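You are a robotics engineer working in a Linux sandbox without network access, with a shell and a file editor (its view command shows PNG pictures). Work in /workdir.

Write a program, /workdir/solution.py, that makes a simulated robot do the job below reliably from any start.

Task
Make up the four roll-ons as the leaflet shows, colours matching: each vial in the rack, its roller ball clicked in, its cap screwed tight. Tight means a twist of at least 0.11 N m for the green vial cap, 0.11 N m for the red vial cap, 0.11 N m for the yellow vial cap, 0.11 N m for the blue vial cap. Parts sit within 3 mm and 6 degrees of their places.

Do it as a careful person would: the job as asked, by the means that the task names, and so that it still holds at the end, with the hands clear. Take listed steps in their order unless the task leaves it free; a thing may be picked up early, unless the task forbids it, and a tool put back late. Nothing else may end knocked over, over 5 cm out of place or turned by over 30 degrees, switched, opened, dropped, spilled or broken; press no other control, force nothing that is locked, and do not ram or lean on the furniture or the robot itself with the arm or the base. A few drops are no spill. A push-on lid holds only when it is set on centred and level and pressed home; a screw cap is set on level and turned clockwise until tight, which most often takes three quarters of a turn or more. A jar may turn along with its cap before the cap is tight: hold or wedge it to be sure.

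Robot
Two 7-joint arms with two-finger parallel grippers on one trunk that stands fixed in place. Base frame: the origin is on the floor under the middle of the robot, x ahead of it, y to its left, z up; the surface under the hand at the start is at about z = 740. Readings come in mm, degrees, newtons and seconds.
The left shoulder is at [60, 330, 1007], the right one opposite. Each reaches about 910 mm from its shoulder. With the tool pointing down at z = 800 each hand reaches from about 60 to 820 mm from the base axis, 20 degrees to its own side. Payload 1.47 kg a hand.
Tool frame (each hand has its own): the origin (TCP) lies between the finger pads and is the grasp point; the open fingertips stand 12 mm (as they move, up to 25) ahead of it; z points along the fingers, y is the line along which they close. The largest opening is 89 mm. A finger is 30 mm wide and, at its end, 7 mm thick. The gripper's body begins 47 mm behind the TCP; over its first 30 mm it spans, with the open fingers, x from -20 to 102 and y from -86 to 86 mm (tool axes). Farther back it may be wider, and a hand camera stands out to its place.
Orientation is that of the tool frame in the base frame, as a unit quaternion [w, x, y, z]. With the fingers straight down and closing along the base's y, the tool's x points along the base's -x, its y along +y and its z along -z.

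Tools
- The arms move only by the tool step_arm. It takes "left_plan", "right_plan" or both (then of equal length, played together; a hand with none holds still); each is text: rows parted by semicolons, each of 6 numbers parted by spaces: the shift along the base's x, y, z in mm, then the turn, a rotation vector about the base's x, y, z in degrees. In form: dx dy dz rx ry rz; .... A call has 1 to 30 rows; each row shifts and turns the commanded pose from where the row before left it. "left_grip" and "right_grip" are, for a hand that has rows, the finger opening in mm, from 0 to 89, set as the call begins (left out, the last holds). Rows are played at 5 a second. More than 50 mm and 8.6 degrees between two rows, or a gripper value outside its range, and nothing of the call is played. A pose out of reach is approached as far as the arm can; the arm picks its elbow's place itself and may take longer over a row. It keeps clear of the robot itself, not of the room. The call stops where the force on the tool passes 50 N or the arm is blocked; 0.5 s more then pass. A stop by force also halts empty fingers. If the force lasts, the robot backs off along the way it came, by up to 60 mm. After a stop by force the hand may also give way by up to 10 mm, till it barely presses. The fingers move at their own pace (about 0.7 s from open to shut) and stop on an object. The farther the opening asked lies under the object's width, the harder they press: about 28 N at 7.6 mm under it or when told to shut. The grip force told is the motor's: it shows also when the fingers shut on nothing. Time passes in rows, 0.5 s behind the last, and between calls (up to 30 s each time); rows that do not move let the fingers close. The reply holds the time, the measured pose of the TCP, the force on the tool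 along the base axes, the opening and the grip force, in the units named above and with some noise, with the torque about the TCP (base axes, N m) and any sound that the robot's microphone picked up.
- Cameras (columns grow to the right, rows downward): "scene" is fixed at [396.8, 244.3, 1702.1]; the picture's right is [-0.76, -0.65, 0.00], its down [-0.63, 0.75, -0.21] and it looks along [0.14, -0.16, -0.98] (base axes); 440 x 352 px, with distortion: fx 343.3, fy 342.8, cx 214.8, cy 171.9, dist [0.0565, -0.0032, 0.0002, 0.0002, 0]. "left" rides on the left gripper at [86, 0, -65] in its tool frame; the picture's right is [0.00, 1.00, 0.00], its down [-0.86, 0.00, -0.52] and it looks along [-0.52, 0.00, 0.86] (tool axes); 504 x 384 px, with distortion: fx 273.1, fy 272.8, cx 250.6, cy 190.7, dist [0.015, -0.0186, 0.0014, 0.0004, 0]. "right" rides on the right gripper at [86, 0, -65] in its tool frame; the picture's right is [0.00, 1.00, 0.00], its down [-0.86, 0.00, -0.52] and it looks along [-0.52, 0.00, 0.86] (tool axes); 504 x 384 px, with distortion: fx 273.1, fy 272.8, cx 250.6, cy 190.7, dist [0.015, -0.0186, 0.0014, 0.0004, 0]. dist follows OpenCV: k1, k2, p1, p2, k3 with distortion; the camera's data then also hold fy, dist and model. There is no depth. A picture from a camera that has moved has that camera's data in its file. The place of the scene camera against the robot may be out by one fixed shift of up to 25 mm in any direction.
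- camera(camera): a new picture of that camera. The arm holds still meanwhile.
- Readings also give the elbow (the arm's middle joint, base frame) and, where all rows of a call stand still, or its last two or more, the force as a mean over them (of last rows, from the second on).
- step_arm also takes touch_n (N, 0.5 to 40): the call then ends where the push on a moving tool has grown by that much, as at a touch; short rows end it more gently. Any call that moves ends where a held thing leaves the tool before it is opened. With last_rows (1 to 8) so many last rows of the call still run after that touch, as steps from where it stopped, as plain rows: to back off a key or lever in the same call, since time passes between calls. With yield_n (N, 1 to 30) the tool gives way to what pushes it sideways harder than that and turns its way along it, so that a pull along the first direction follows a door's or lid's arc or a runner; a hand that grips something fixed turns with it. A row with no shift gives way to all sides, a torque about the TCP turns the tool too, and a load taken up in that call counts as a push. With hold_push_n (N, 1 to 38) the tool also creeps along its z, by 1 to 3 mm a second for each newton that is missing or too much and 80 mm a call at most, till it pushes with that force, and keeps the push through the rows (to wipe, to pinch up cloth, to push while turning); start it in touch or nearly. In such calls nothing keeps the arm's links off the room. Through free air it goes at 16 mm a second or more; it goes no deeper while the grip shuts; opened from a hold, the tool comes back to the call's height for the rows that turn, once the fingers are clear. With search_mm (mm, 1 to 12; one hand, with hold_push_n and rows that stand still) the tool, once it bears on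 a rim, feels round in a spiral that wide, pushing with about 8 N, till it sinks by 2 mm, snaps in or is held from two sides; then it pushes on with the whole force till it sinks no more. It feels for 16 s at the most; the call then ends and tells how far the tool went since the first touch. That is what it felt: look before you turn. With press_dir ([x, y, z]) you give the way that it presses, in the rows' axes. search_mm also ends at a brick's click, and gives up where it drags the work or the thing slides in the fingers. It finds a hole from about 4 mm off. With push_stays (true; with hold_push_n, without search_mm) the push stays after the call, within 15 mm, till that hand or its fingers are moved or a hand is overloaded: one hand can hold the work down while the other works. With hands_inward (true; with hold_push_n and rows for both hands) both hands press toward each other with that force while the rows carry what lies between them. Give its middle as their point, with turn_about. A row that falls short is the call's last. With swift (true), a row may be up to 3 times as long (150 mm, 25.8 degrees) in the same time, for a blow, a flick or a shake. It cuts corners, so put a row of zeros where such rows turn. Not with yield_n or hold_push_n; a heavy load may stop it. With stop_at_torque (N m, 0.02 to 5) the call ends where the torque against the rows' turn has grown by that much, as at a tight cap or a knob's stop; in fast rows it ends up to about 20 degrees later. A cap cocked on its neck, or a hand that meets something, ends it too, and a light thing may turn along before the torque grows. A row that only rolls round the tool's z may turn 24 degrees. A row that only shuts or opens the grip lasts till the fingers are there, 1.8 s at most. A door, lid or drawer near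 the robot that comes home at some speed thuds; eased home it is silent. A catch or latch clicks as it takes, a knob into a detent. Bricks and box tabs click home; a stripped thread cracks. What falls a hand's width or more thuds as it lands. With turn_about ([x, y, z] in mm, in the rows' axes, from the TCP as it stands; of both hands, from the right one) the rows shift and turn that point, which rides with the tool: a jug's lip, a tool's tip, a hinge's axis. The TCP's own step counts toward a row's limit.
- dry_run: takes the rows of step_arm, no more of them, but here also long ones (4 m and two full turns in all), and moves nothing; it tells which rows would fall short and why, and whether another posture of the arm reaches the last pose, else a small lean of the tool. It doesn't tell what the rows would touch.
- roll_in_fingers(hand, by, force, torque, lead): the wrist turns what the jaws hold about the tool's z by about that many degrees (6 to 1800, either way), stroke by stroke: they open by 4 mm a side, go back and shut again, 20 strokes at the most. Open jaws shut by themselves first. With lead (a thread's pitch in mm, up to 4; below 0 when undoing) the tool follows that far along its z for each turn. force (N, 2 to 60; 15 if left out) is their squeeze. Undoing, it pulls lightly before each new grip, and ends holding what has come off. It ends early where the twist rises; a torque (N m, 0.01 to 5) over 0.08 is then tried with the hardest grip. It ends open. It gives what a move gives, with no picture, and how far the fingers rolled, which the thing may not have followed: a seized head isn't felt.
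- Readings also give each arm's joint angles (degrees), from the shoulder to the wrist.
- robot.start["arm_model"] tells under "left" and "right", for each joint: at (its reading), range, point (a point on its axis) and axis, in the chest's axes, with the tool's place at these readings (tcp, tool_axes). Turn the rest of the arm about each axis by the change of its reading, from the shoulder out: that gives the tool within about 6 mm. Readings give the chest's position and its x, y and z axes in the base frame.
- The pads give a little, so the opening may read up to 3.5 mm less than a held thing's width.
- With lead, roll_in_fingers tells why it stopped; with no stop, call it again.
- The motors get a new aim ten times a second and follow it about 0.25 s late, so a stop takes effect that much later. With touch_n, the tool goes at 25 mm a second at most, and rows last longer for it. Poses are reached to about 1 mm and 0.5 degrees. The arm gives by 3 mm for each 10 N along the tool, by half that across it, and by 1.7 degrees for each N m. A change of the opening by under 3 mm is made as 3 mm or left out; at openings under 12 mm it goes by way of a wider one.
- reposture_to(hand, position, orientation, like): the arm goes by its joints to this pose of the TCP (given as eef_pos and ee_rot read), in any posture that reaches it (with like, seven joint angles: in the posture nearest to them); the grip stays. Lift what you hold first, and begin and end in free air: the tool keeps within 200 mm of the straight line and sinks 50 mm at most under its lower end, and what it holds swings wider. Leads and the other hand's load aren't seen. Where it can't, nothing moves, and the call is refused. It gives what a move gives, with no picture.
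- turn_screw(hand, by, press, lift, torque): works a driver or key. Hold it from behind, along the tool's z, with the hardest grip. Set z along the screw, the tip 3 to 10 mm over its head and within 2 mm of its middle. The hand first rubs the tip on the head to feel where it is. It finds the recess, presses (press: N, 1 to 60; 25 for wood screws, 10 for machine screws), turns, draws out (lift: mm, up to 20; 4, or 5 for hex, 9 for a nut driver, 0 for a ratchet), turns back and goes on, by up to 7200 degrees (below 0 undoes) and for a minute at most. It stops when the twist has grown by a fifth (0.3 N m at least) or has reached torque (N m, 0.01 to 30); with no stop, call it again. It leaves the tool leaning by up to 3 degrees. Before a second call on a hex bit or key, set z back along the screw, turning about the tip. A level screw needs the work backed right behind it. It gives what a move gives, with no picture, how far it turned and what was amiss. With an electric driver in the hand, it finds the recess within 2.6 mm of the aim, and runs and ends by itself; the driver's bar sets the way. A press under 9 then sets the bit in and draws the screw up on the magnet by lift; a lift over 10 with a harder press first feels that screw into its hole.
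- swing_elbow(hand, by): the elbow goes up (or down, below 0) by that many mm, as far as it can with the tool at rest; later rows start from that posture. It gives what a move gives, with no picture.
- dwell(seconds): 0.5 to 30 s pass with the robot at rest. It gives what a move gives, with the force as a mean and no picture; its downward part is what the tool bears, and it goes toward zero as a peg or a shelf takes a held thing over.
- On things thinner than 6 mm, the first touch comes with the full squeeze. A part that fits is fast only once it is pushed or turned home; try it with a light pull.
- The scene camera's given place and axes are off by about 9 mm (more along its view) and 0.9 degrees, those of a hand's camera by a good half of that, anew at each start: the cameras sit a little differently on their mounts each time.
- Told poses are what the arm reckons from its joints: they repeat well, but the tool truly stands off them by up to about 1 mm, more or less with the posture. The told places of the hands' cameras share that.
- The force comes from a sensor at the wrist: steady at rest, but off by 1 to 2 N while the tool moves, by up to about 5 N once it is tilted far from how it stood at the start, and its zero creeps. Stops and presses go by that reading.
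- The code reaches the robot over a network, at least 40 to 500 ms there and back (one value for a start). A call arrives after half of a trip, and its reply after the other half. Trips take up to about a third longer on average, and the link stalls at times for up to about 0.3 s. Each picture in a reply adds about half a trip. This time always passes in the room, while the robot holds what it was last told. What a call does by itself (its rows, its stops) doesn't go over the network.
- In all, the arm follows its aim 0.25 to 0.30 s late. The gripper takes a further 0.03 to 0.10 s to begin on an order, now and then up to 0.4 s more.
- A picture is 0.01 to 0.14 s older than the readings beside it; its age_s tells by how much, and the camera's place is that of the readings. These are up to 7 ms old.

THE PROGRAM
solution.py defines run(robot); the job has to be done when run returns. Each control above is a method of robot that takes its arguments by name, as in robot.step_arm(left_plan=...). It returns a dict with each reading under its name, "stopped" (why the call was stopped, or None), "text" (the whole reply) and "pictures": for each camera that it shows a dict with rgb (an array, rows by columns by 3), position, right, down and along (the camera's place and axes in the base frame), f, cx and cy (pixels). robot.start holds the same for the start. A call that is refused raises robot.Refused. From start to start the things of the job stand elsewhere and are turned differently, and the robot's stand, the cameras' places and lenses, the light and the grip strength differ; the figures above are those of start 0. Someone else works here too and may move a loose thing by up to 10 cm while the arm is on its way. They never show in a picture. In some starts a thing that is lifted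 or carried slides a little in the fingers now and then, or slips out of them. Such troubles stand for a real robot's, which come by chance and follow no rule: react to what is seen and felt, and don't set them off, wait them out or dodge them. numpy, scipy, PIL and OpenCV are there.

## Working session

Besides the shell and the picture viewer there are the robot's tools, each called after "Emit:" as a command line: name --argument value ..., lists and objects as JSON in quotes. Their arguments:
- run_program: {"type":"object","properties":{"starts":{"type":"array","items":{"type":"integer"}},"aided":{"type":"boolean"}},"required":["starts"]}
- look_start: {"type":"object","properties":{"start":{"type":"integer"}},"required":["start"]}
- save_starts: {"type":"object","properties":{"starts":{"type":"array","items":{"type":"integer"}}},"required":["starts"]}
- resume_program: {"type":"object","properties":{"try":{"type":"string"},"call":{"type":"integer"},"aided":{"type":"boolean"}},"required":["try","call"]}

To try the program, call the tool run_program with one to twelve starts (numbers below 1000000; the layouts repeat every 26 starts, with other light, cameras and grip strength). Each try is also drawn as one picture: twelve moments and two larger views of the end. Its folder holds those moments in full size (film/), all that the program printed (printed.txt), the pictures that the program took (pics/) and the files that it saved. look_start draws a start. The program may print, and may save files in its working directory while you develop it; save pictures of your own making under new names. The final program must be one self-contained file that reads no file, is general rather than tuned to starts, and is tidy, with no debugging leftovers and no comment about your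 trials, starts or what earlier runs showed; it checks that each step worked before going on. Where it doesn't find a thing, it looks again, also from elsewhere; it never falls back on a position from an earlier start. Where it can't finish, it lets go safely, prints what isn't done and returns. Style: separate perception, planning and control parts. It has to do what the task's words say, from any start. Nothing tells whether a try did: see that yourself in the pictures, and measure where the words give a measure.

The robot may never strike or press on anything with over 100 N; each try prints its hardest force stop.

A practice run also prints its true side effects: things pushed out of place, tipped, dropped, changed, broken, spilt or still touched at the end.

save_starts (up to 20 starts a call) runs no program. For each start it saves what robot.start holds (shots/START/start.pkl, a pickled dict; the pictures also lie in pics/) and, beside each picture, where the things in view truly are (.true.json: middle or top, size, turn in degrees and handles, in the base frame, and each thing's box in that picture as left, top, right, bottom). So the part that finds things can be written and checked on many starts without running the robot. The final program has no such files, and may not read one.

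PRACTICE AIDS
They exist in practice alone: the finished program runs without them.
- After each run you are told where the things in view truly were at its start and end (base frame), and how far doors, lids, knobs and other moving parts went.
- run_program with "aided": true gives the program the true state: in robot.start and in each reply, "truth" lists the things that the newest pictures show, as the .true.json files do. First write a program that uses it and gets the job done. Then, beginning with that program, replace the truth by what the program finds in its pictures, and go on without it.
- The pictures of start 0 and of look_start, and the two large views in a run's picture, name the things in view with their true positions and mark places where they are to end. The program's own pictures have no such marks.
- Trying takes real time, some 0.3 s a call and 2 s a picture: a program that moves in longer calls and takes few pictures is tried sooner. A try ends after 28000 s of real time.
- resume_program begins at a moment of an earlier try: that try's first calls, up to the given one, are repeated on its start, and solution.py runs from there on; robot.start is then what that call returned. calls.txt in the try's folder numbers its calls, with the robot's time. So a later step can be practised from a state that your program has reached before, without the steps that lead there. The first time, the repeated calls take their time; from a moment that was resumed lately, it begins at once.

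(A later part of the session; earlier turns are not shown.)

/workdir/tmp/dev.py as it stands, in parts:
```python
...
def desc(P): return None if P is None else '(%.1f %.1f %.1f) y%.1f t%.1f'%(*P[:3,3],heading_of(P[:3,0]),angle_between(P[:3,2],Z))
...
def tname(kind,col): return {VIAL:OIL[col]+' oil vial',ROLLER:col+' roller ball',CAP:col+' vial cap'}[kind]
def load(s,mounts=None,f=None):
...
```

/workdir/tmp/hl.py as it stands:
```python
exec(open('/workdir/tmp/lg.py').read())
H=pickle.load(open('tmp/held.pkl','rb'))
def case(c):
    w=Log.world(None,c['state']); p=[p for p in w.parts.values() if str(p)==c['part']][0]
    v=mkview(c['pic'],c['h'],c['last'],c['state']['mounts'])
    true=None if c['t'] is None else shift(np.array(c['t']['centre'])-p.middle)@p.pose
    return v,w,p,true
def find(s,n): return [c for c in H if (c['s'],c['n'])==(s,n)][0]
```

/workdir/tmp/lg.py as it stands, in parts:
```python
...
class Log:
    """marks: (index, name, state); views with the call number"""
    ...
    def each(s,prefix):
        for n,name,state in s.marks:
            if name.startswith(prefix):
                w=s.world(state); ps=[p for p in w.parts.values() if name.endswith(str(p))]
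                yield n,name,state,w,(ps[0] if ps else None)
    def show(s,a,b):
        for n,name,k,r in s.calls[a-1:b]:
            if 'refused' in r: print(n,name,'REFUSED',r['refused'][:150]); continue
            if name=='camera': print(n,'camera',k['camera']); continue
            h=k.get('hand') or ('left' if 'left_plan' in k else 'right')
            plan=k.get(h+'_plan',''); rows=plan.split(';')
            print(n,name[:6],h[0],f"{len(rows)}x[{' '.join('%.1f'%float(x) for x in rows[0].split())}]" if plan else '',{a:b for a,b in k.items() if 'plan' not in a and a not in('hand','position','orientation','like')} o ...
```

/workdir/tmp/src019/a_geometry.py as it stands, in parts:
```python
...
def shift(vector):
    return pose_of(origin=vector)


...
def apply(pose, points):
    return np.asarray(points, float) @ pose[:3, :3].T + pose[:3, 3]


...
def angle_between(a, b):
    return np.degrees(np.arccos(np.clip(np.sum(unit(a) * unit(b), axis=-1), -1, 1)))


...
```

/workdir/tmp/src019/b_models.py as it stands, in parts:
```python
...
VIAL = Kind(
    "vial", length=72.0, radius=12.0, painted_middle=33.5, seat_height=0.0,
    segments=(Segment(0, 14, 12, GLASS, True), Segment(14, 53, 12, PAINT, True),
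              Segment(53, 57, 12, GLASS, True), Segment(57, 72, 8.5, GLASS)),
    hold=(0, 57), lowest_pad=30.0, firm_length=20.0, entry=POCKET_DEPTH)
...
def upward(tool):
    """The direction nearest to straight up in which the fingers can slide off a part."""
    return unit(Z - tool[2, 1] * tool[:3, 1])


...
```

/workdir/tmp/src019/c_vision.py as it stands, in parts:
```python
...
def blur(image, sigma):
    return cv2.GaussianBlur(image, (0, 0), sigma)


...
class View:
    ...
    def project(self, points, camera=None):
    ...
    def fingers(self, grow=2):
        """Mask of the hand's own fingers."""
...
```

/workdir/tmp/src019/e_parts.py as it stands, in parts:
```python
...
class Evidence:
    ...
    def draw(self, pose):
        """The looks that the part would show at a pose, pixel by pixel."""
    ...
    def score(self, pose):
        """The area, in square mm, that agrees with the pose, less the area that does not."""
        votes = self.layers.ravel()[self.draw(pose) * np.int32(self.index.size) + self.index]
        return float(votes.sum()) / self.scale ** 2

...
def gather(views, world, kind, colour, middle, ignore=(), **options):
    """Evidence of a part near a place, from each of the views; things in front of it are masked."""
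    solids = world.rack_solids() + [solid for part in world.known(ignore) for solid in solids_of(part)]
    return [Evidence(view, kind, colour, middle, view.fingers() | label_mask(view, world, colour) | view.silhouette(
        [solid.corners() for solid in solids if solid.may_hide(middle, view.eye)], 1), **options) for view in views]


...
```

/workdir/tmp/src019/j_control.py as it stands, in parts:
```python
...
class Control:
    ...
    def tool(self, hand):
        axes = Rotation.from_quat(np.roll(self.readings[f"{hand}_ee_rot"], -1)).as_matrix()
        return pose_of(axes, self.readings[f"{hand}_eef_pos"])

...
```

View /workdir/tmp/a.png

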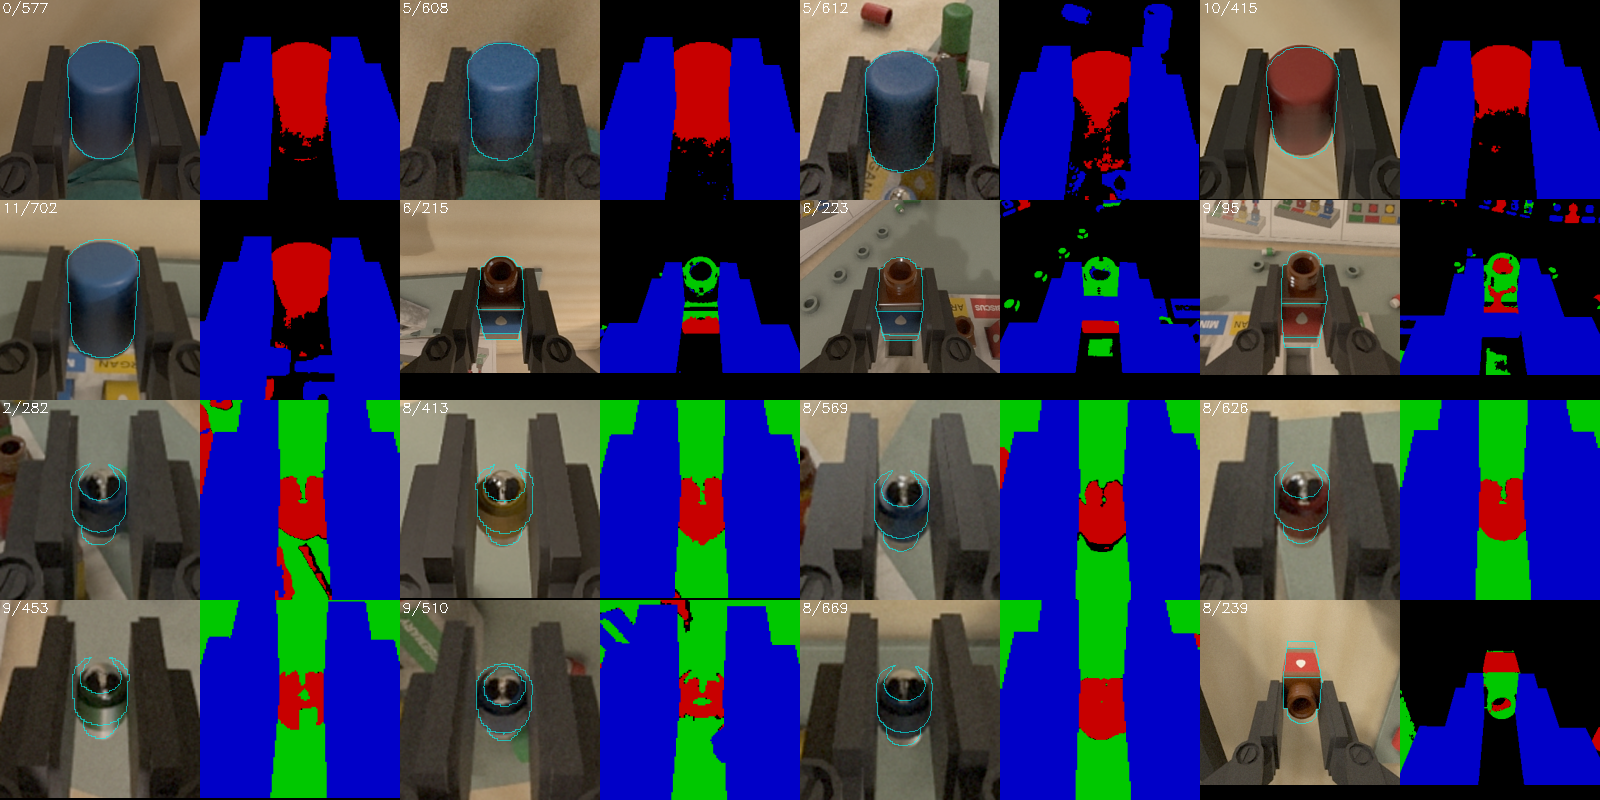

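```bash
cd /workdir && cat > tmp/q.py <<'E'
exec(open('tmp/hl.py').read())
def curves(v,w,p,slides,clip=0.25,sig=0.8):
    e=gather([v],w,p.kind,p.colour,p.middle,[p],slack=25)[0]
    h,wd=np.array(e.shape)//e.zoom
    win=np.s_[e.low[1]:e.low[1]+h,e.low[0]:e.low[0]+wd]
    im=np.log(blur(v.rgb,sig)+8)
    steps=np.linalg.norm(np.gradient(im,axis=0),axis=2)/3**.5
    steps=np.minimum(steps[win],clip*.25)/(clip*.25)
    vis=~v.fingers(4)[win]
    steps=cv2.resize(steps*vis,None,fx=e.zoom,fy=e.zoom); vis=cv2.resize(np.float32(vis),None,fx=e.zoom,fy=e.zoom)>.5
    E=[];S=[];N=[]
    for sl in slides:
        pose=shift(-sl*upward(v.tool))@p.pose
        c=e.draw(pose).reshape(e.shape); b=(c[1:]!=c[:-1])&vis[1:]
        E.append(((steps[1:]+steps[:-1])/2)[b].sum()/max(b.sum(),1)); N.append(b.sum()); S.append(e.score(pose))
    return np.array(E),np.array(S),np.array(N)
slides=np.arange(-6,30.1,.5)
R=[]
for c in H:
    v,w,p,true=case(c)
    if true is None: continue
    # apparent true slide: the one whose projection matches the truth
    tp=v.project(apply(true,p.kind.length/2*Z)); ps=np.array([v.project(p.middle-sl*upward(v.tool)) for sl in np.arange(-40,40,.1)])
    app=np.arange(-40,40,.1)[np.argmin(np.abs(ps[:,1]-tp[1]))]
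    R.append((c['s'],c['n'],p.kind.name,p.colour,angle_between(v.tool[:3,2],-Z),app,-(apply(true,p.kind.length/2*Z)-p.middle)@upward(v.tool),{cl:curves(v,w,p,slides,cl) for cl in (.25,.5)}))
pickle.dump((slides,R),open('tmp/curves.pkl','wb'))
E
python3 tmp/q.py; cat > tmp/q2.py <<'E'
import pickle,numpy as np
slides,R=pickle.load(open('tmp/curves.pkl','rb'))
for cl in (.25,.5):
  for lam,wp in ((0.005,0),(0.01,0),(0.02,0),(0.01,.0005),(0.01,.001)):
    out={}
    for s,n,k,col,tilt,app,true,C in R:
        E,S,N=C[cl]; est=slides[np.argmax(E+wp*S-lam*np.minimum(np.abs(slides),10))]
        out.setdefault((k,tilt>45),[]).append(est-app)
    print(cl,lam,wp,' | '.join(f'{k[:4]}{"H" if h else "V"} {np.median(e):.1f}±{1.5*np.median(np.abs(e-np.median(e))):.1f} bad{np.sum(np.abs(e-np.median(e))>2.2)}/{len(e)}' for (k,h),e in sorted((a,np.array(b)) for a,b in out.items())))
E
python3 tmp/q2.py
```

```text
0.25 0.005 0 capV -0.9±0.8 bad1/51 | capH 1.1±1.2 bad4/47 | rollV -1.2±0.9 bad7/57 | rollH 1.5±1.6 bad10/54 | vialV -1.0±1.2 bad10/112 | vialH 2.0±1.6 bad4/16
0.25 0.01 0 capV -0.9±0.8 bad1/51 | capH 0.8±1.2 bad3/47 | rollV -1.2±0.7 bad4/57 | rollH 1.2±1.5 bad5/54 | vialV -1.1±1.1 bad9/112 | vialH 2.0±1.2 bad4/16
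0.25 0.02 0 capV -1.0±0.8 bad1/51 | capH 0.8±1.2 bad4/47 | rollV -1.2±0.9 bad1/57 | rollH 1.2±1.5 bad5/54 | vialV -1.0±1.1 bad8/112 | vialH 1.9±2.0 bad4/16
0.25 0.01 0.0005 capV -0.9±0.8 bad1/51 | capH 0.8±1.2 bad3/47 | rollV -1.2±0.7 bad2/57 | rollH 1.2±1.5 bad4/54 | vialV -0.9±1.2 bad7/112 | vialH 2.0±1.2 bad4/16
0.25 0.01 0.001 capV -0.9±0.8 bad1/51 | capH 0.8±1.2 bad3/47 | rollV -1.2±0.7 bad2/57 | rollH 1.2±1.5 bad4/54 | vialV -0.9±1.2 bad8/112 | vialH 2.0±1.2 bad4/16
0.5 0.005 0 capV -0.9±0.8 bad1/51 | capH 1.2±1.0 bad3/47 | rollV -1.3±1.1 bad2/57 | rollH 1.4±1.2 bad8/54 | vialV -1.1±1.1 bad11/112 | vialH 2.1±1.6 bad5/16
0.5 0.01 0 capV -0.9±0.8 bad1/51 | capH 1.2±1.0 bad3/47 | rollV -1.3±0.9 bad1/57 | rollH 1.4±1.3 bad7/54 | vialV -1.1±1.1 bad10/112 | vialH 2.1±1.3 bad5/16
0.5 0.02 0 capV -0.9±0.8 bad1/51 | capH 1.2±1.1 bad3/47 | rollV -1.3±0.9 bad0/57 | rollH 1.3±1.2 bad3/54 | vialV -1.0±1.1 bad7/112 | vialH 2.1±1.6 bad5/16
0.5 0.01 0.0005 capV -0.9±0.8 bad1/51 | capH 1.2±1.0 bad3/47 | rollV -1.3±0.9 bad0/57 | rollH 1.4±1.3 bad5/54 | vialV -0.9±1.1 bad7/112 | vialH 2.1±1.0 bad5/16
0.5 0.01 0.001 capV -0.9±0.8 bad1/51 | capH 1.2±1.0 bad3/47 | rollV -1.3±0.9 bad0/57 | rollH 1.4±1.2 bad5/54 | vialV -0.9±1.1 bad5/112 | vialH 2.0±1.2 bad4/16
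```

```bash
cd /workdir && cat > tmp/q2.py <<'E'
import pickle,numpy as np
slides,R=pickle.load(open('tmp/curves.pkl','rb'))
cl,lam,wp=.5,.015,.0007
out={}
for s,n,k,col,tilt,app,true,C in R:
    E,S,N=C[cl]; i=np.argmax(E+wp*S-lam*np.minimum(np.abs(slides),10)); est=slides[i]
    out.setdefault((k,tilt>45),[]).append((est,E[i]))
    if abs(est)>1.6 or abs(true)>2.3 or E[i]<.45: print(s,n,col,k,'tilt %.0f est %.1f app %.1f true %.1f E %.2f E0 %.2f N %d'%(tilt,est,app,true,E[i],E[12],N[i]))
for k,v in sorted(out.items()):
    v=np.array(v); print(k,np.percentile(v[:,0],[5,25,50,75,95]),np.percentile(v[:,1],[0,5,50]).round(2))
E
python3 tmp/q2.py
```

```text
0 95 red vial tilt 1 est 3.0 app 4.1 true 3.4 E 0.78 E0 0.35 N 187
0 483 red cap tilt 0 est -2.0 app -0.5 true -1.1 E 0.94 E0 0.33 N 87
0 487 red cap tilt 90 est 2.0 app 2.1 true 0.6 E 0.80 E0 0.33 N 87
0 581 blue cap tilt 90 est 5.0 app 6.4 true -1.5 E 0.49 E0 0.07 N 97
2 277 blue roller ball tilt 0 est -2.0 app 0.2 true -0.4 E 0.70 E0 0.39 N 81
2 282 blue roller ball tilt 90 est 3.0 app -0.2 true -1.1 E 0.74 E0 0.41 N 83
2 314 red roller ball tilt 0 est -2.0 app 0.4 true -0.7 E 0.66 E0 0.46 N 78
2 500 red cap tilt 89 est 2.0 app 0.8 true -0.3 E 0.88 E0 0.33 N 84
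3 60 green vial tilt 3 est -5.0 app -0.9 true -0.7 E 0.67 E0 0.36 N 149
3 64 green vial tilt 0 est -3.0 app -1.8 true -1.5 E 0.54 E0 0.35 N 160
3 211 red roller ball tilt 89 est 2.0 app -2.5 true -0.6 E 0.62 E0 0.57 N 73
3 250 yellow roller ball tilt 89 est 2.0 app 3.4 true 0.9 E 0.66 E0 0.52 N 91
3 541 blue cap tilt 91 est -1.5 app -3.8 true -3.3 E 0.93 E0 0.46 N 82
4 58 green vial tilt 3 est 0.5 app -1.4 true -1.4 E 0.41 E0 0.37 N 220
4 216 red roller ball tilt 90 est -2.0 app -2.2 true -1.3 E 0.61 E0 0.52 N 97
5 353 red roller ball tilt 90 est 2.0 app -0.8 true 0.3 E 0.65 E0 0.54 N 76
5 612 blue cap tilt 90 est 2.5 app 3.7 true -1.2 E 0.68 E0 0.23 N 82
6 469 green roller ball tilt 91 est -1.5 app -5.0 true -2.9 E 0.51 E0 0.33 N 86
7 58 green vial tilt 3 est -3.5 app 2.2 true 1.8 E 0.57 E0 0.18 N 198
7 62 green vial tilt 0 est 2.0 app 1.6 true 1.5 E 0.45 E0 0.21 N 194
7 122 yellow vial tilt 0 est 1.0 app 3.3 true 3.1 E 0.91 E0 0.81 N 194
7 290 blue roller ball tilt 89 est 2.0 app 0.0 true -0.5 E 0.73 E0 0.52 N 95
8 61 green vial tilt 0 est 1.0 app -1.3 true 0.3 E 0.40 E0 0.30 N 213
8 212 green vial tilt 0 est -2.0 app 0.1 true -0.2 E 0.63 E0 0.24 N 205
8 215 green vial tilt 1 est -2.0 app 0.0 true -0.6 E 0.69 E0 0.22 N 205
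8 239 red vial tilt 1 est 27.5 app 26.7 true 25.4 E 0.46 E0 0.24 N 188
8 350 red roller ball tilt 12 est -1.0 app 2.3 true 2.4 E 0.54 E0 0.48 N 111
8 413 yellow roller ball tilt 91 est 2.5 app 0.3 true -1.4 E 0.74 E0 0.41 N 94
8 569 blue roller ball tilt 90 est 4.0 app 2.4 true 1.5 E 0.63 E0 0.46 N 85
8 626 red roller ball tilt 90 est 2.5 app -0.8 true 0.2 E 0.70 E0 0.41 N 85
8 669 blue roller ball tilt 0 est -2.5 app 0.0 true -0.3 E 0.69 E0 0.40 N 86
8 673 blue roller ball tilt 90 est 2.0 app -0.4 true -0.8 E 0.66 E0 0.44 N 84
8 778 blue roller ball tilt 89 est 2.0 app -1.7 true -0.9 E 0.62 E0 0.47 N 96
8 896 red roller ball tilt 89 est 2.0 app -1.3 true -1.3 E 0.69 E0 0.48 N 102
8 1100 blue cap tilt 20 est 0.5 app 2.8 true 2.8 E 0.94 E0 0.82 N 93
9 91 red vial tilt 8 est 3.0 app 1.9 true 1.0 E 0.61 E0 0.39 N 187
9 95 red vial tilt 82 est -3.5 app 0.4 true -0.7 E 0.67 E0 0.44 N 189
9 168 blue vial tilt 0 est -2.0 app 1.0 true 0.6 E 0.67 E0 0.61 N 162
10 93 red vial tilt 2 est 1.0 app 2.5 true 2.6 E 0.74 E0 0.54 N 193
10 128 yellow vial tilt 2 est 2.0 app 3.4 true 2.9 E 0.72 E0 0.59 N 193
10 250 yellow roller ball tilt 90 est -2.0 app -2.3 true -1.9 E 0.64 E0 0.38 N 90
11 58 green vial tilt 0 est 18.0 app 18.8 true 17.9 E 0.80 E0 0.23 N 180
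11 188 green vial tilt 1 est 2.5 app 5.5 true 4.6 E 0.72 E0 0.49 N 188
11 612 blue cap tilt 0 est 10.0 app -35.3 true -32.1 E 0.34 E0 0.08 N 87
('cap', np.False_) [-1.  -0.5  0.   0.5  1. ] [0.34 0.79 0.97]
('cap', np.True_) [-0.85  0.    0.    1.    2.  ] [0.49 0.7  0.94]
('roller ball', np.False_) [-1.6 -1.  -0.5  0.   0.6] [0.54 0.58 0.69]
('roller ball', np.True_) [-1.175  0.     0.5    1.5    2.5  ] [0.51 0.56 0.66]
('vial', np.False_) [-1.725 -0.5    0.     0.5    2.   ] [0.4  0.51 0.74]
('vial', np.True_) [-2.    -0.125  0.5    1.     1.125] [0.62 0.63 0.79]
```

```bash
cd /workdir
cat > tmp/fi.py <<'E'
exec(open('/workdir/tmp/lg.py').read())
import re
for run in sys.argv[1:]:
    L=Log(run); tr=open(f'runs/{run}/trace.txt').read().splitlines()
    marks=list(L.each(''))
    for i,(n,name,state,w,p) in enumerate(marks):
        if not name.startswith('fit_in'): continue
        held=state['held'][0]; p=[q for q in w.parts.values() if str(q)==held][0]
        end=[m for m in marks[i+1:] if m[1].startswith(('recover','track_rack'))][0]
        failed=end[1].startswith('recover')
        seq=[c for c in L.calls[n:end[0]] if c[1]=='step_arm' and (c[2].get('touch_n') or c[2].get('search_mm')) and c[3].get('stopped')]
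        if not seq: continue
        txt=[]
        for m,_,k,r in seq:
            T={t['name']:t for t in r.get('truth',[])}; t=T.get(tname(p.kind,p.colour)); b=T.get(tname(VIAL,p.colour))
            if t is None or b is None: txt.append('?'); continue
            seat=apply(w.seat(p),36*Z) if p.kind is VIAL else np.array(b['centre'])+40*Z
            h='left' if 'left_plan' in k else 'right'
            txt.append(f"{m}:{'S' if 'search_mm' in k else 'T'} {(np.array(t['centre'])-seat).round(0).astype(int)} t{t['tilt']}/{b['tilt']}"+(f" went{r.get('the %s tool went since the first touch'%h)} {r['stopped'][22:48]}" if 'search_mm' in k else ''))
        if failed or '-a' in run: print(run[4:],held,'FAILED' if failed else '',' '.join(txt))
E
python3 tmp/fi.py $(for s in 0 1 2 3 4 5 6 7 8 9 10 11; do echo 019_start$s; done)
```

```text
start0 blue cap FAILED 586:T [-2 -7 29] t2/1
start1 yellow cap FAILED 579:T [-2 -2 22] t1/1 580:S [-1 -1 14] t1/1 went[0.5, 0.2, -8.5]  hand): it sank and bears 
start5 blue cap FAILED 614:T [ 3 -3 24] t1/1 615:S [ 0 -2  5] t2/2 went[-3.7, 0.2, -19.2] t hand): it sank and bears
start8 green vial FAILED 70:T [ 1  0 -1] t1/1
start8 red vial FAILED 110:T [ 0  1 19] t2/2
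start8 blue vial FAILED 180:T [ 2  0 24] t3/3
```

```bash
cd /workdir && grep -h -B4 "did not go" runs/019_start{0,1,2,8,11}/trace.txt | grep -v "REFUSED\|track_roll\|^--" | cut -c1-130; cat > tmp/q.py <<'E'
exec(open('tmp/lg.py').read())
Log('019_start0').show(584,589); print(); Log('019_start1').show(577,582); print(); L=Log('019_start8'); L.show(64,73); L.show(106,113)
E
python3 tmp/q.py | cut -c1-230
```

```text
 576 1227s pick_up(blue cap) -> None gap 23.8
 577 1228s slide_in_fingers(blue cap) -> 6.00 
 581 1235s slide_in_fingers(blue cap) -> 4.50 
 586 1246s lower() -> True height 18.6 lateral 0.4 force [ 0.5  0.5 -0.4]
Setback: the blue cap did not go into its place.
 567 1126s pick_up(yellow cap) -> None gap 23.5
 568 1127s slide_in_fingers(yellow cap) -> 0.00 
 574 1136s slide_in_fingers(yellow cap) -> 0.00 
 579 1147s lower() -> True height 17.1 lateral 0.5 force [ 0.  -0.3 -0.4]
Setback: the yellow cap did not go into its place.
 276  569s pick_up(blue roller ball) -> None gap 14.7
 277  570s slide_in_fingers(blue roller ball) -> -2.00 
 282  583s slide_in_fingers(blue roller ball) -> 3.00 
 287  595s lower() -> False height -3.4 lateral 0.7 force [-0.4 -0.5  1.3]
Setback: the blue roller ball did not go into its place.
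  60  126s pick_up(green vial) -> None gap 24.0
  61  127s slide_in_fingers(green vial) -> 1.00 
  65  132s slide_in_fingers(green vial) -> 1.00 
  70  144s lower() -> True height 4.1 lateral 0.6 force [0.1 0.2 0.3]
Setback: the green vial did not go into its place.
 100  210s pick_up(red vial) -> None gap 24.0
 101  211s slide_in_fingers(red vial) -> 0.50 
 105  220s slide_in_fingers(red vial) -> -0.50 
 110  228s lower() -> True height 19.8 lateral 0.2 force [-0.1  0.5  0.4]
Setback: the red vial did not go into its place.
 170  364s pick_up(blue vial) -> None gap 24.0
 171  365s slide_in_fingers(blue vial) -> 0.00 
 175  373s slide_in_fingers(blue vial) -> 0.00 
 180  383s lower() -> True height 23.5 lateral 0.9 force [-0.4  0.   0.7]
Setback: the blue vial did not go into its place.
 620 1193s pick_up(red roller ball) -> None gap 14.4
 621 1193s slide_in_fingers(red roller ball) -> -1.50 
 626 1201s slide_in_fingers(red roller ball) -> 3.50 
 628 1207s lower() -> False height -1.9 lateral 0.2 force [-0.9 -1.9  3.9]
Setback: the red roller ball did not go into its place.
 668 1273s pick_up(blue roller ball) -> None gap 14.4
 669 1273s slide_in_fingers(blue roller ball) -> -2.50 
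 673 1279s slide_in_fingers(blue roller ball) -> 3.50 
 675 1285s lower() -> False height -2.8 lateral 0.4 force [-0.7 -1.4  2.7]
Setback: the blue roller ball did not go into its place.
 727 1364s pick_up(red roller ball) -> None gap 14.4
 728 1365s slide_in_fingers(red roller ball) -> -2.00 
 732 1372s slide_in_fingers(red roller ball) -> 2.00 
 734 1379s lower() -> False height -2.5 lateral 0.4 force [ 0.2 -1.   3.1]
Setback: the red roller ball did not go into its place.
 825 1562s pick_up(red roller ball) -> None gap 14.8
 826 1563s slide_in_fingers(red roller ball) -> -1.50 
 830 1571s slide_in_fingers(red roller ball) -> 2.50 
 834 1581s lower() -> False height -2.6 lateral 0.3 force [-0.7 -1.8  2.7]
Setback: the red roller ball did not go into its place.
 261  451s pick_up(yellow roller ball) -> None gap 15.0
 262  452s slide_in_fingers(yellow roller ball) -> -0.50 
 268  465s slide_in_fingers(yellow roller ball) -> 2.50 
 273  474s lower() -> False height -2.3 lateral 0.5 force [-0.4 -0.1  1.4]
Setback: the yellow roller ball did not go into its place.
584 step_a r 2x[-0.4 -0.3 0.4 -0.2 -0.1 -0.2]  [594.5  -8.9 877.1] F [ 0.4  0.4 -0.7] M [0.07, -0.05, 0.05] gap 23.8  
585 step_a r 2x[-0.2 -0.6 -0.2 0.2 0.3 0.4]  [594.3 -10.5 876.3] F [ 0.5  0.5 -0.7] M [0.07, -0.03, 0.06] gap 23.8  
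586 step_a r 23x[0.0 -0.0 -1.5 0.0 0.0 0.0] {'touch_n': 4} [594.5 -10.  866. ] F [ 0.5  0.5 -0.4] M [0.05, -0.03, 0.06] gap 23.8 stopped in row 10 (right hand): the force on the tool changed by as much as was asked; the commanded 
587 step_a r 1x[0.0 0.0 0.0 0.0 0.0 0.0] {'hold_push_n': 10, 'search_mm': 5, 'press_dir': [0.028259043469852554, -0.006116876087038107, -0.9995819177481676]} [596.4 -14.2 862.6] F [1.8 6.  6.3] M [0.34, -0.08, 0.04] gap 23.8  
588 step_a r 4x[-0.7 1.2 11.3 -0.2 0.0 0.4]  [591.8 -15.  900.7] F [ 0.3  0.3 -0.8] M [0.09, -0.06, 0.04] gap 23.8  
589 repost r   [ 403.3 -105.   997.2] F [ 0.3  0.4 -0.3] M [-0.07, 0.0, 0.0] gap 23.8  

577 step_a l 2x[0.5 0.3 1.0 0.1 -0.0 -0.2]  [518.2  20.4 870.8] F [-0.1 -0.6 -1. ] M [-0.11, 0.1, -0.08] gap 23.5  
578 step_a l 2x[-0.5 -0.2 -0.1 0.0 0.0 0.4]  [517.3  20.  871. ] F [-0.2 -0.7 -1. ] M [-0.1, 0.09, -0.08] gap 23.5  
579 step_a l 23x[0.0 0.0 -1.5 0.0 0.0 0.0] {'touch_n': 4} [517.6  20.  858.3] F [ 0.  -0.3 -0.4] M [-0.12, 0.09, -0.07] gap 23.5 stopped in row 12 (left hand): the force on the tool changed by as much as was asked; the commanded p
580 step_a l 1x[0.0 0.0 0.0 0.0 0.0 0.0] {'hold_push_n': 10, 'search_mm': 5, 'press_dir': [0.020845567957902815, 0.008135042333644659, -0.9997496103438812]} [518.6  19.7 849.8] F [-0.1  0.2  0.8] M [-0.12, 0.12, -0.07] gap 23.5 st
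581 step_a l 5x[-0.3 0.0 11.3 0.1 0.1 -0.0]  [517.1  19.2 906.2] F [ 0.  -0.5 -1.1] M [-0.12, 0.1, -0.09] gap 23.5  
582 repost l   [ 407.3 -104.8  992.1] F [-0.3 -0.9 -1.1] M [0.14, -0.04, 0.0] gap 23.5  

64 camera left
65 camera left
66 step_a l 6x[0.1 -0.1 -8.7 0.0 0.0 -0.0] {'touch_n': 7} [458.5 149.6 839.5] F [ 0.   0.2 -1.1] M [-0.03, 0.01, 0.0] gap 24.0  
67 step_a l 2x[-0.0 -0.3 0.6 0.3 -0.2 -0.3]  [458.  149.6 840.4] F [-0.1 -0.1 -0.3] M [0.01, 0.0, 0.0] gap 24.0  
68 step_a l 2x[0.5 -0.3 -0.3 -0.3 0.2 0.3]  [459.1 149.1 840.2] F [-0.4  0.3 -0.8] M [-0.04, -0.04, 0.0] gap 24.0  
69 step_a l 2x[-0.6 0.2 -0.1 0.3 -0.2 -0.3]  [458.9 149.1 840. ] F [ 0.1 -0.1 -0.8] M [0.01, 0.02, 0.0] gap 24.0  
70 step_a l 22x[0.0 -0.0 -1.5 0.0 0.0 0.0] {'touch_n': 4} [458.7 148.5 816.2] F [0.1 0.2 0.3] M [0.01, 0.0, 0.0] gap 24.0 stopped in row 18 (left hand): the force on the tool changed by as much as was asked; the commanded pose now
71 step_a l 1x[0.0 0.0 0.0 0.0 0.0 0.0] {'hold_push_n': 10, 'search_mm': 5, 'press_dir': [0.009286132803801899, -0.009890972489916898, -0.999907963965061]} [450.8 156.2 816.2] F [-4.3 -4.6  8.3] M [-0.19, 0.01, -0.08] gap 24.0  
72 step_a l 7x[1.0 -0.9 10.8 0.1 0.0 0.2]  [458.7 153.9 887.1] F [-0.2  0.1 -0.6] M [-0.01, -0.02, -0.01] gap 24.0  
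73 repost l   [ 458.2  153.6 1017.8] F [-0.3  0.  -1. ] M [0.0, -0.05, -0.01] gap 24.0  
106 step_a l 5x[0.1 -0.4 -9.4 -0.0 -0.0 0.0] {'touch_n': 7} [502.4 126.  844.3] F [-0.2  0.1 -0.7] M [-0.02, -0.01, 0.01] gap 24.0  
107 step_a l 2x[-0.0 -0.3 0.4 0.1 0.0 0.0]  [502.6 126.1 845.3] F [-0.2 -0.1 -0.7] M [0.01, -0.01, 0.01] gap 24.0  
108 step_a l 2x[-0.2 -0.4 -0.6 0.1 0.0 -0.1]  [502.8 125.  845.1] F [ 0.   0.2 -0.7] M [-0.03, 0.02, 0.0] gap 24.0  
109 step_a l 2x[-0.4 0.7 -0.4 0.1 0.0 -0.1]  [501.9 125.3 843.8] F [ 0.1  0.5 -0.9] M [-0.07, 0.04, 0.01] gap 24.0  
110 step_a l 22x[0.0 -0.1 -1.5 0.0 0.0 0.0] {'touch_n': 4} [502.2 125.3 836.5] F [-0.1  0.5  0.4] M [-0.01, -0.03, 0.01] gap 24.0 stopped in row 8 (left hand): the force on the tool changed by as much as was asked; the commanded p
111 step_a l 1x[0.0 0.0 0.0 0.0 0.0 0.0] {'hold_push_n': 10, 'search_mm': 5, 'press_dir': [0.005712305911444368, -0.04036749270590991, -0.9991685719105722]} [497.  126.8 836.4] F [-0.3 -2.6  7.8] M [-0.2, -0.09, -0.04] gap 24.0  
112 step_a l 5x[1.0 0.2 11.1 0.1 0.1 0.1]  [501.  132.3 886.4] F [-0.5  0.5 -0.7] M [-0.08, -0.05, 0.0] gap 24.0  
113 repost l   [ 500.8  132.2 1016.5] F [-0.1  0.2 -0.4] M [-0.04, 0.0, 0.0] gap 24.0  
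```

```bash
cd /workdir && cat > tmp/q.py <<'E'
exec(open('tmp/lg.py').read())
L=Log('019_start8')
for n,name,state,w,p in L.each('lower'):
    if n>320: break
    if state['held'][0]=='None': continue
    p=[q for q in w.parts.values() if str(q)==state['held'][0]][0]
    print('--',n,p,'my rack',desc(w.rack),'seat',desc(w.seat(p)))
    for m,nm,k,r in L.calls[n:n+7]:
        if k.get('touch_n')==4 or k.get('search_mm'):
            T={t['name']:t for t in r.get('truth',[])}
            print(m,'S' if k.get('search_mm') else 'T',[(a[:10],b['centre'],b['yaw'],b['tilt']) for a,b in T.items() if 'rack' in a or a==tname(p.kind,p.colour)], r['text'].splitlines()[-1][:100] if k.get('search_mm') else '')
E
python3 tmp/q.py | cut -c1-250; grep -c . runs/019_start8/trace.txt;  grep "Setback\|transfer" runs/019_start8/trace.txt | cut -c1-110 | head -50
```

```text
-- 65 green vial my rack (519.2 102.8 781.6) y-29.8 t0.8 seat (459.2 148.5 757.5) y-29.8 t0.8
70 T [('vial rack', [520.0, 103.0, 764.0], -30.0, 1), ('rosemary o', [460.0, 149.0, 793.0], -120.0, 1)] 
71 S [('vial rack', [511.0, 107.0, 764.0], -32.0, 2), ('rosemary o', [452.0, 157.0, 793.0], -122.0, 1)] chest axes: [[1.0, 0.0, 0.0002], [0.0, 1.0, 0.0002], [-0.0002, -0.0002, 1.0]]
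-- 74 green vial my rack (519.2 102.8 781.6) y-29.8 t0.8 seat (459.2 148.5 757.5) y-29.8 t0.8
78 T [('vial rack', [511.0, 109.0, 764.0], -34.0, 2), ('rosemary o', [411.0, -29.0, 776.0], -90.0, 0)] 
-- 105 red vial my rack (518.0 101.1 785.7) y-33.7 t2.3 seat (502.9 122.3 761.7) y-33.7 t2.3
110 T [('vial rack', [511.0, 109.0, 764.0], -34.0, 2), ('hibiscus o', [503.0, 125.0, 817.0], -124.0, 2)] 
111 S [('vial rack', [511.0, 109.0, 764.0], -34.0, 2), ('hibiscus o', [497.0, 127.0, 816.0], -124.0, 3)] chest axes: [[1.0, 0.0, 0.0001], [0.0, 1.0, 0.0001], [-0.0001, -0.0001, 1.0]]
-- 114 red vial my rack (518.0 101.1 785.7) y-33.7 t2.3 seat (502.9 122.3 761.7) y-33.7 t2.3
116 T [('vial rack', [511.0, 109.0, 764.0], -34.0, 2), ('hibiscus o', [351.0, 59.0, 776.0], 0.0, 0)] 
-- 143 yellow vial my rack (517.6 103.6 781.3) y-33.5 t1.3 seat (544.5 98.0 758.9) y-33.5 t1.3
148 T [('vial rack', [511.0, 109.0, 764.0], -34.0, 2), ('argan oil ', [544.0, 99.0, 817.0], -123.0, 2)] 
149 S [('vial rack', [511.0, 109.0, 764.0], -34.0, 2), ('argan oil ', [538.0, 104.0, 796.0], -124.0, 1)] stopped in row 1 (left hand): it sank and bears again, or is held from two sides; the commanded pose
-- 175 blue vial my rack (517.1 104.7 780.3) y-33.6 t1.6 seat (585.7 71.5 759.0) y-33.6 t1.6
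180 T [('vial rack', [511.0, 109.0, 764.0], -34.0, 2), ('mint oil v', [587.0, 71.0, 819.0], -124.0, 3)] 
181 S [('vial rack', [512.0, 109.0, 764.0], -34.0, 1), ('mint oil v', [581.0, 70.0, 818.0], -123.0, 3)] chest axes: [[1.0, 0.0, 0.0001], [0.0, 1.0, 0.0], [-0.0001, 0.0, 1.0]]
-- 184 blue vial my rack (517.1 104.7 780.3) y-33.6 t1.6 seat (585.7 71.5 759.0) y-33.6 t1.6
189 T [('vial rack', [512.0, 109.0, 764.0], -34.0, 2), ('mint oil v', [412.0, -120.0, 776.0], -90.0, 2)] 
-- 215 green vial my rack (510.6 108.9 781.4) y-33.5 t1.4 seat (454.1 158.5 756.8) y-33.5 t1.4
217 T [('vial rack', [511.0, 109.0, 764.0], -34.0, 2), ('rosemary o', [453.0, 159.0, 793.0], -123.0, 1)] 
-- 241 red vial my rack (510.1 108.7 781.4) y-33.5 t1.0 seat (495.1 130.5 757.9) y-33.5 t1.0
243 T [('vial rack', [511.0, 109.0, 764.0], -34.0, 2), ('hibiscus o', [351.0, 15.0, 777.0], -90.0, 11)] 
-- 275 blue vial my rack (510.2 108.7 781.0) y-33.6 t1.0 seat (578.6 75.5 759.3) y-33.6 t1.0
278 T [('vial rack', [511.0, 109.0, 764.0], -34.0, 2), ('mint oil v', [578.0, 76.0, 801.0], 57.0, 2)] 
279 S [('vial rack', [516.0, 100.0, 764.0], -35.0, 1), ('mint oil v', [582.0, 64.0, 796.0], 55.0, 1)] chest axes: [[1.0, 0.0, 0.0001], [0.0, 1.0, -0.0001], [-0.0001, 0.0001, 1.0]]
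-- 308 red vial my rack (514.4 99.5 781.3) y-35.3 t1.0 seat (500.1 121.9 757.9) y-35.3 t1.0
310 T [('vial rack', [516.0, 100.0, 764.0], -35.0, 2), ('hibiscus o', [500.0, 122.0, 813.0], -125.0, 1)] 
311 S [('vial rack', [507.0, 105.0, 763.0], -35.0, 2), ('hibiscus o', [492.0, 128.0, 794.0], -125.0, 1)] chest axes: [[1.0, 0.0, 0.0001], [0.0, 1.0, 0.0001], [-0.0001, -0.0001, 1.0]]
463
  49  112s transfer(green vial) -> left tilt0 open40 cost0 
Setback: the green vial did not go into its place.
  90  197s transfer(red vial) -> left tilt0 open40 cost0 
Setback: the red vial did not go into its place.
 128  287s transfer(yellow vial) -> left tilt0 open40 cost0 
 161  351s transfer(blue vial) -> left tilt2 open40 cost0 
Setback: the blue vial did not go into its place.
 201  447s transfer(green vial) -> right tilt0 open40 cost0 
 230  499s transfer(red vial) -> right tilt1 open40 cost0 
Setback: the red vial does not sit in the fingers as it should.
 257  542s transfer(blue vial) -> right tilt0 open40 cost0 
 293  631s transfer(red vial) -> right tilt0 open40 cost0 
Setback: there is no way to pick the green roller ball up.
 340  722s transfer(red roller ball) -> right tilt12 open31 cost0 
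 395  845s transfer(yellow roller ball) -> left tilt0 open31 cost46 
Setback: the yellow roller ball does not sit in the fingers as it should.
 443  919s transfer(blue roller ball) -> left tilt12 open26 cost47 STOPOVER 
Setback: there is no way to pick the green roller ball up.
 489  988s transfer(red roller ball) -> left tilt2 open31 cost20 STOPOVER 
 514 1029s transfer(yellow roller ball) -> left tilt0 open31 cost0 
 556 1094s transfer(blue roller ball) -> right tilt0 open31 cost0 
Setback: the blue roller ball does not sit in the fingers as it should.
Setback: there is no way to pick the green roller ball up.
 607 1173s transfer(red roller ball) -> right tilt0 open31 cost0 
Setback: the red roller ball did not go into its place.
 654 1251s transfer(blue roller ball) -> right tilt0 open31 cost0 
Setback: the blue roller ball did not go into its place.
Setback: there is no way to pick the green roller ball up.
 716 1349s transfer(red roller ball) -> right tilt0 open31 cost0 
Setback: the red roller ball did not go into its place.
 762 1424s transfer(blue roller ball) -> left tilt0 open31 cost0 
Setback: there is no way to pick the green roller ball up.
 817 1548s transfer(red roller ball) -> right tilt0 open31 cost0 
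Setback: the red roller ball did not go into its place.
Setback: there is no way to pick the green roller ball up.
 880 1648s transfer(red roller ball) -> left tilt0 open31 cost0 
Setback: there is no way to pick the green roller ball up.
Setback: there is no way to pick the green roller ball up.
 942 1728s transfer(red cap) -> left tilt0 open40 cost0 
 991 1869s transfer(yellow cap) -> left tilt0 open40 cost0 
1045 2008s transfer(blue cap) -> right tilt0 open40 cost0 
Setback: the fingers met something on their way to the blue cap.
1068 2041s transfer(blue cap) -> right tilt14 open40 cost0 
Setback: the fingers met something on their way to the blue cap.
1090 2072s transfer(blue cap) -> right tilt20 open40 cost0 
```

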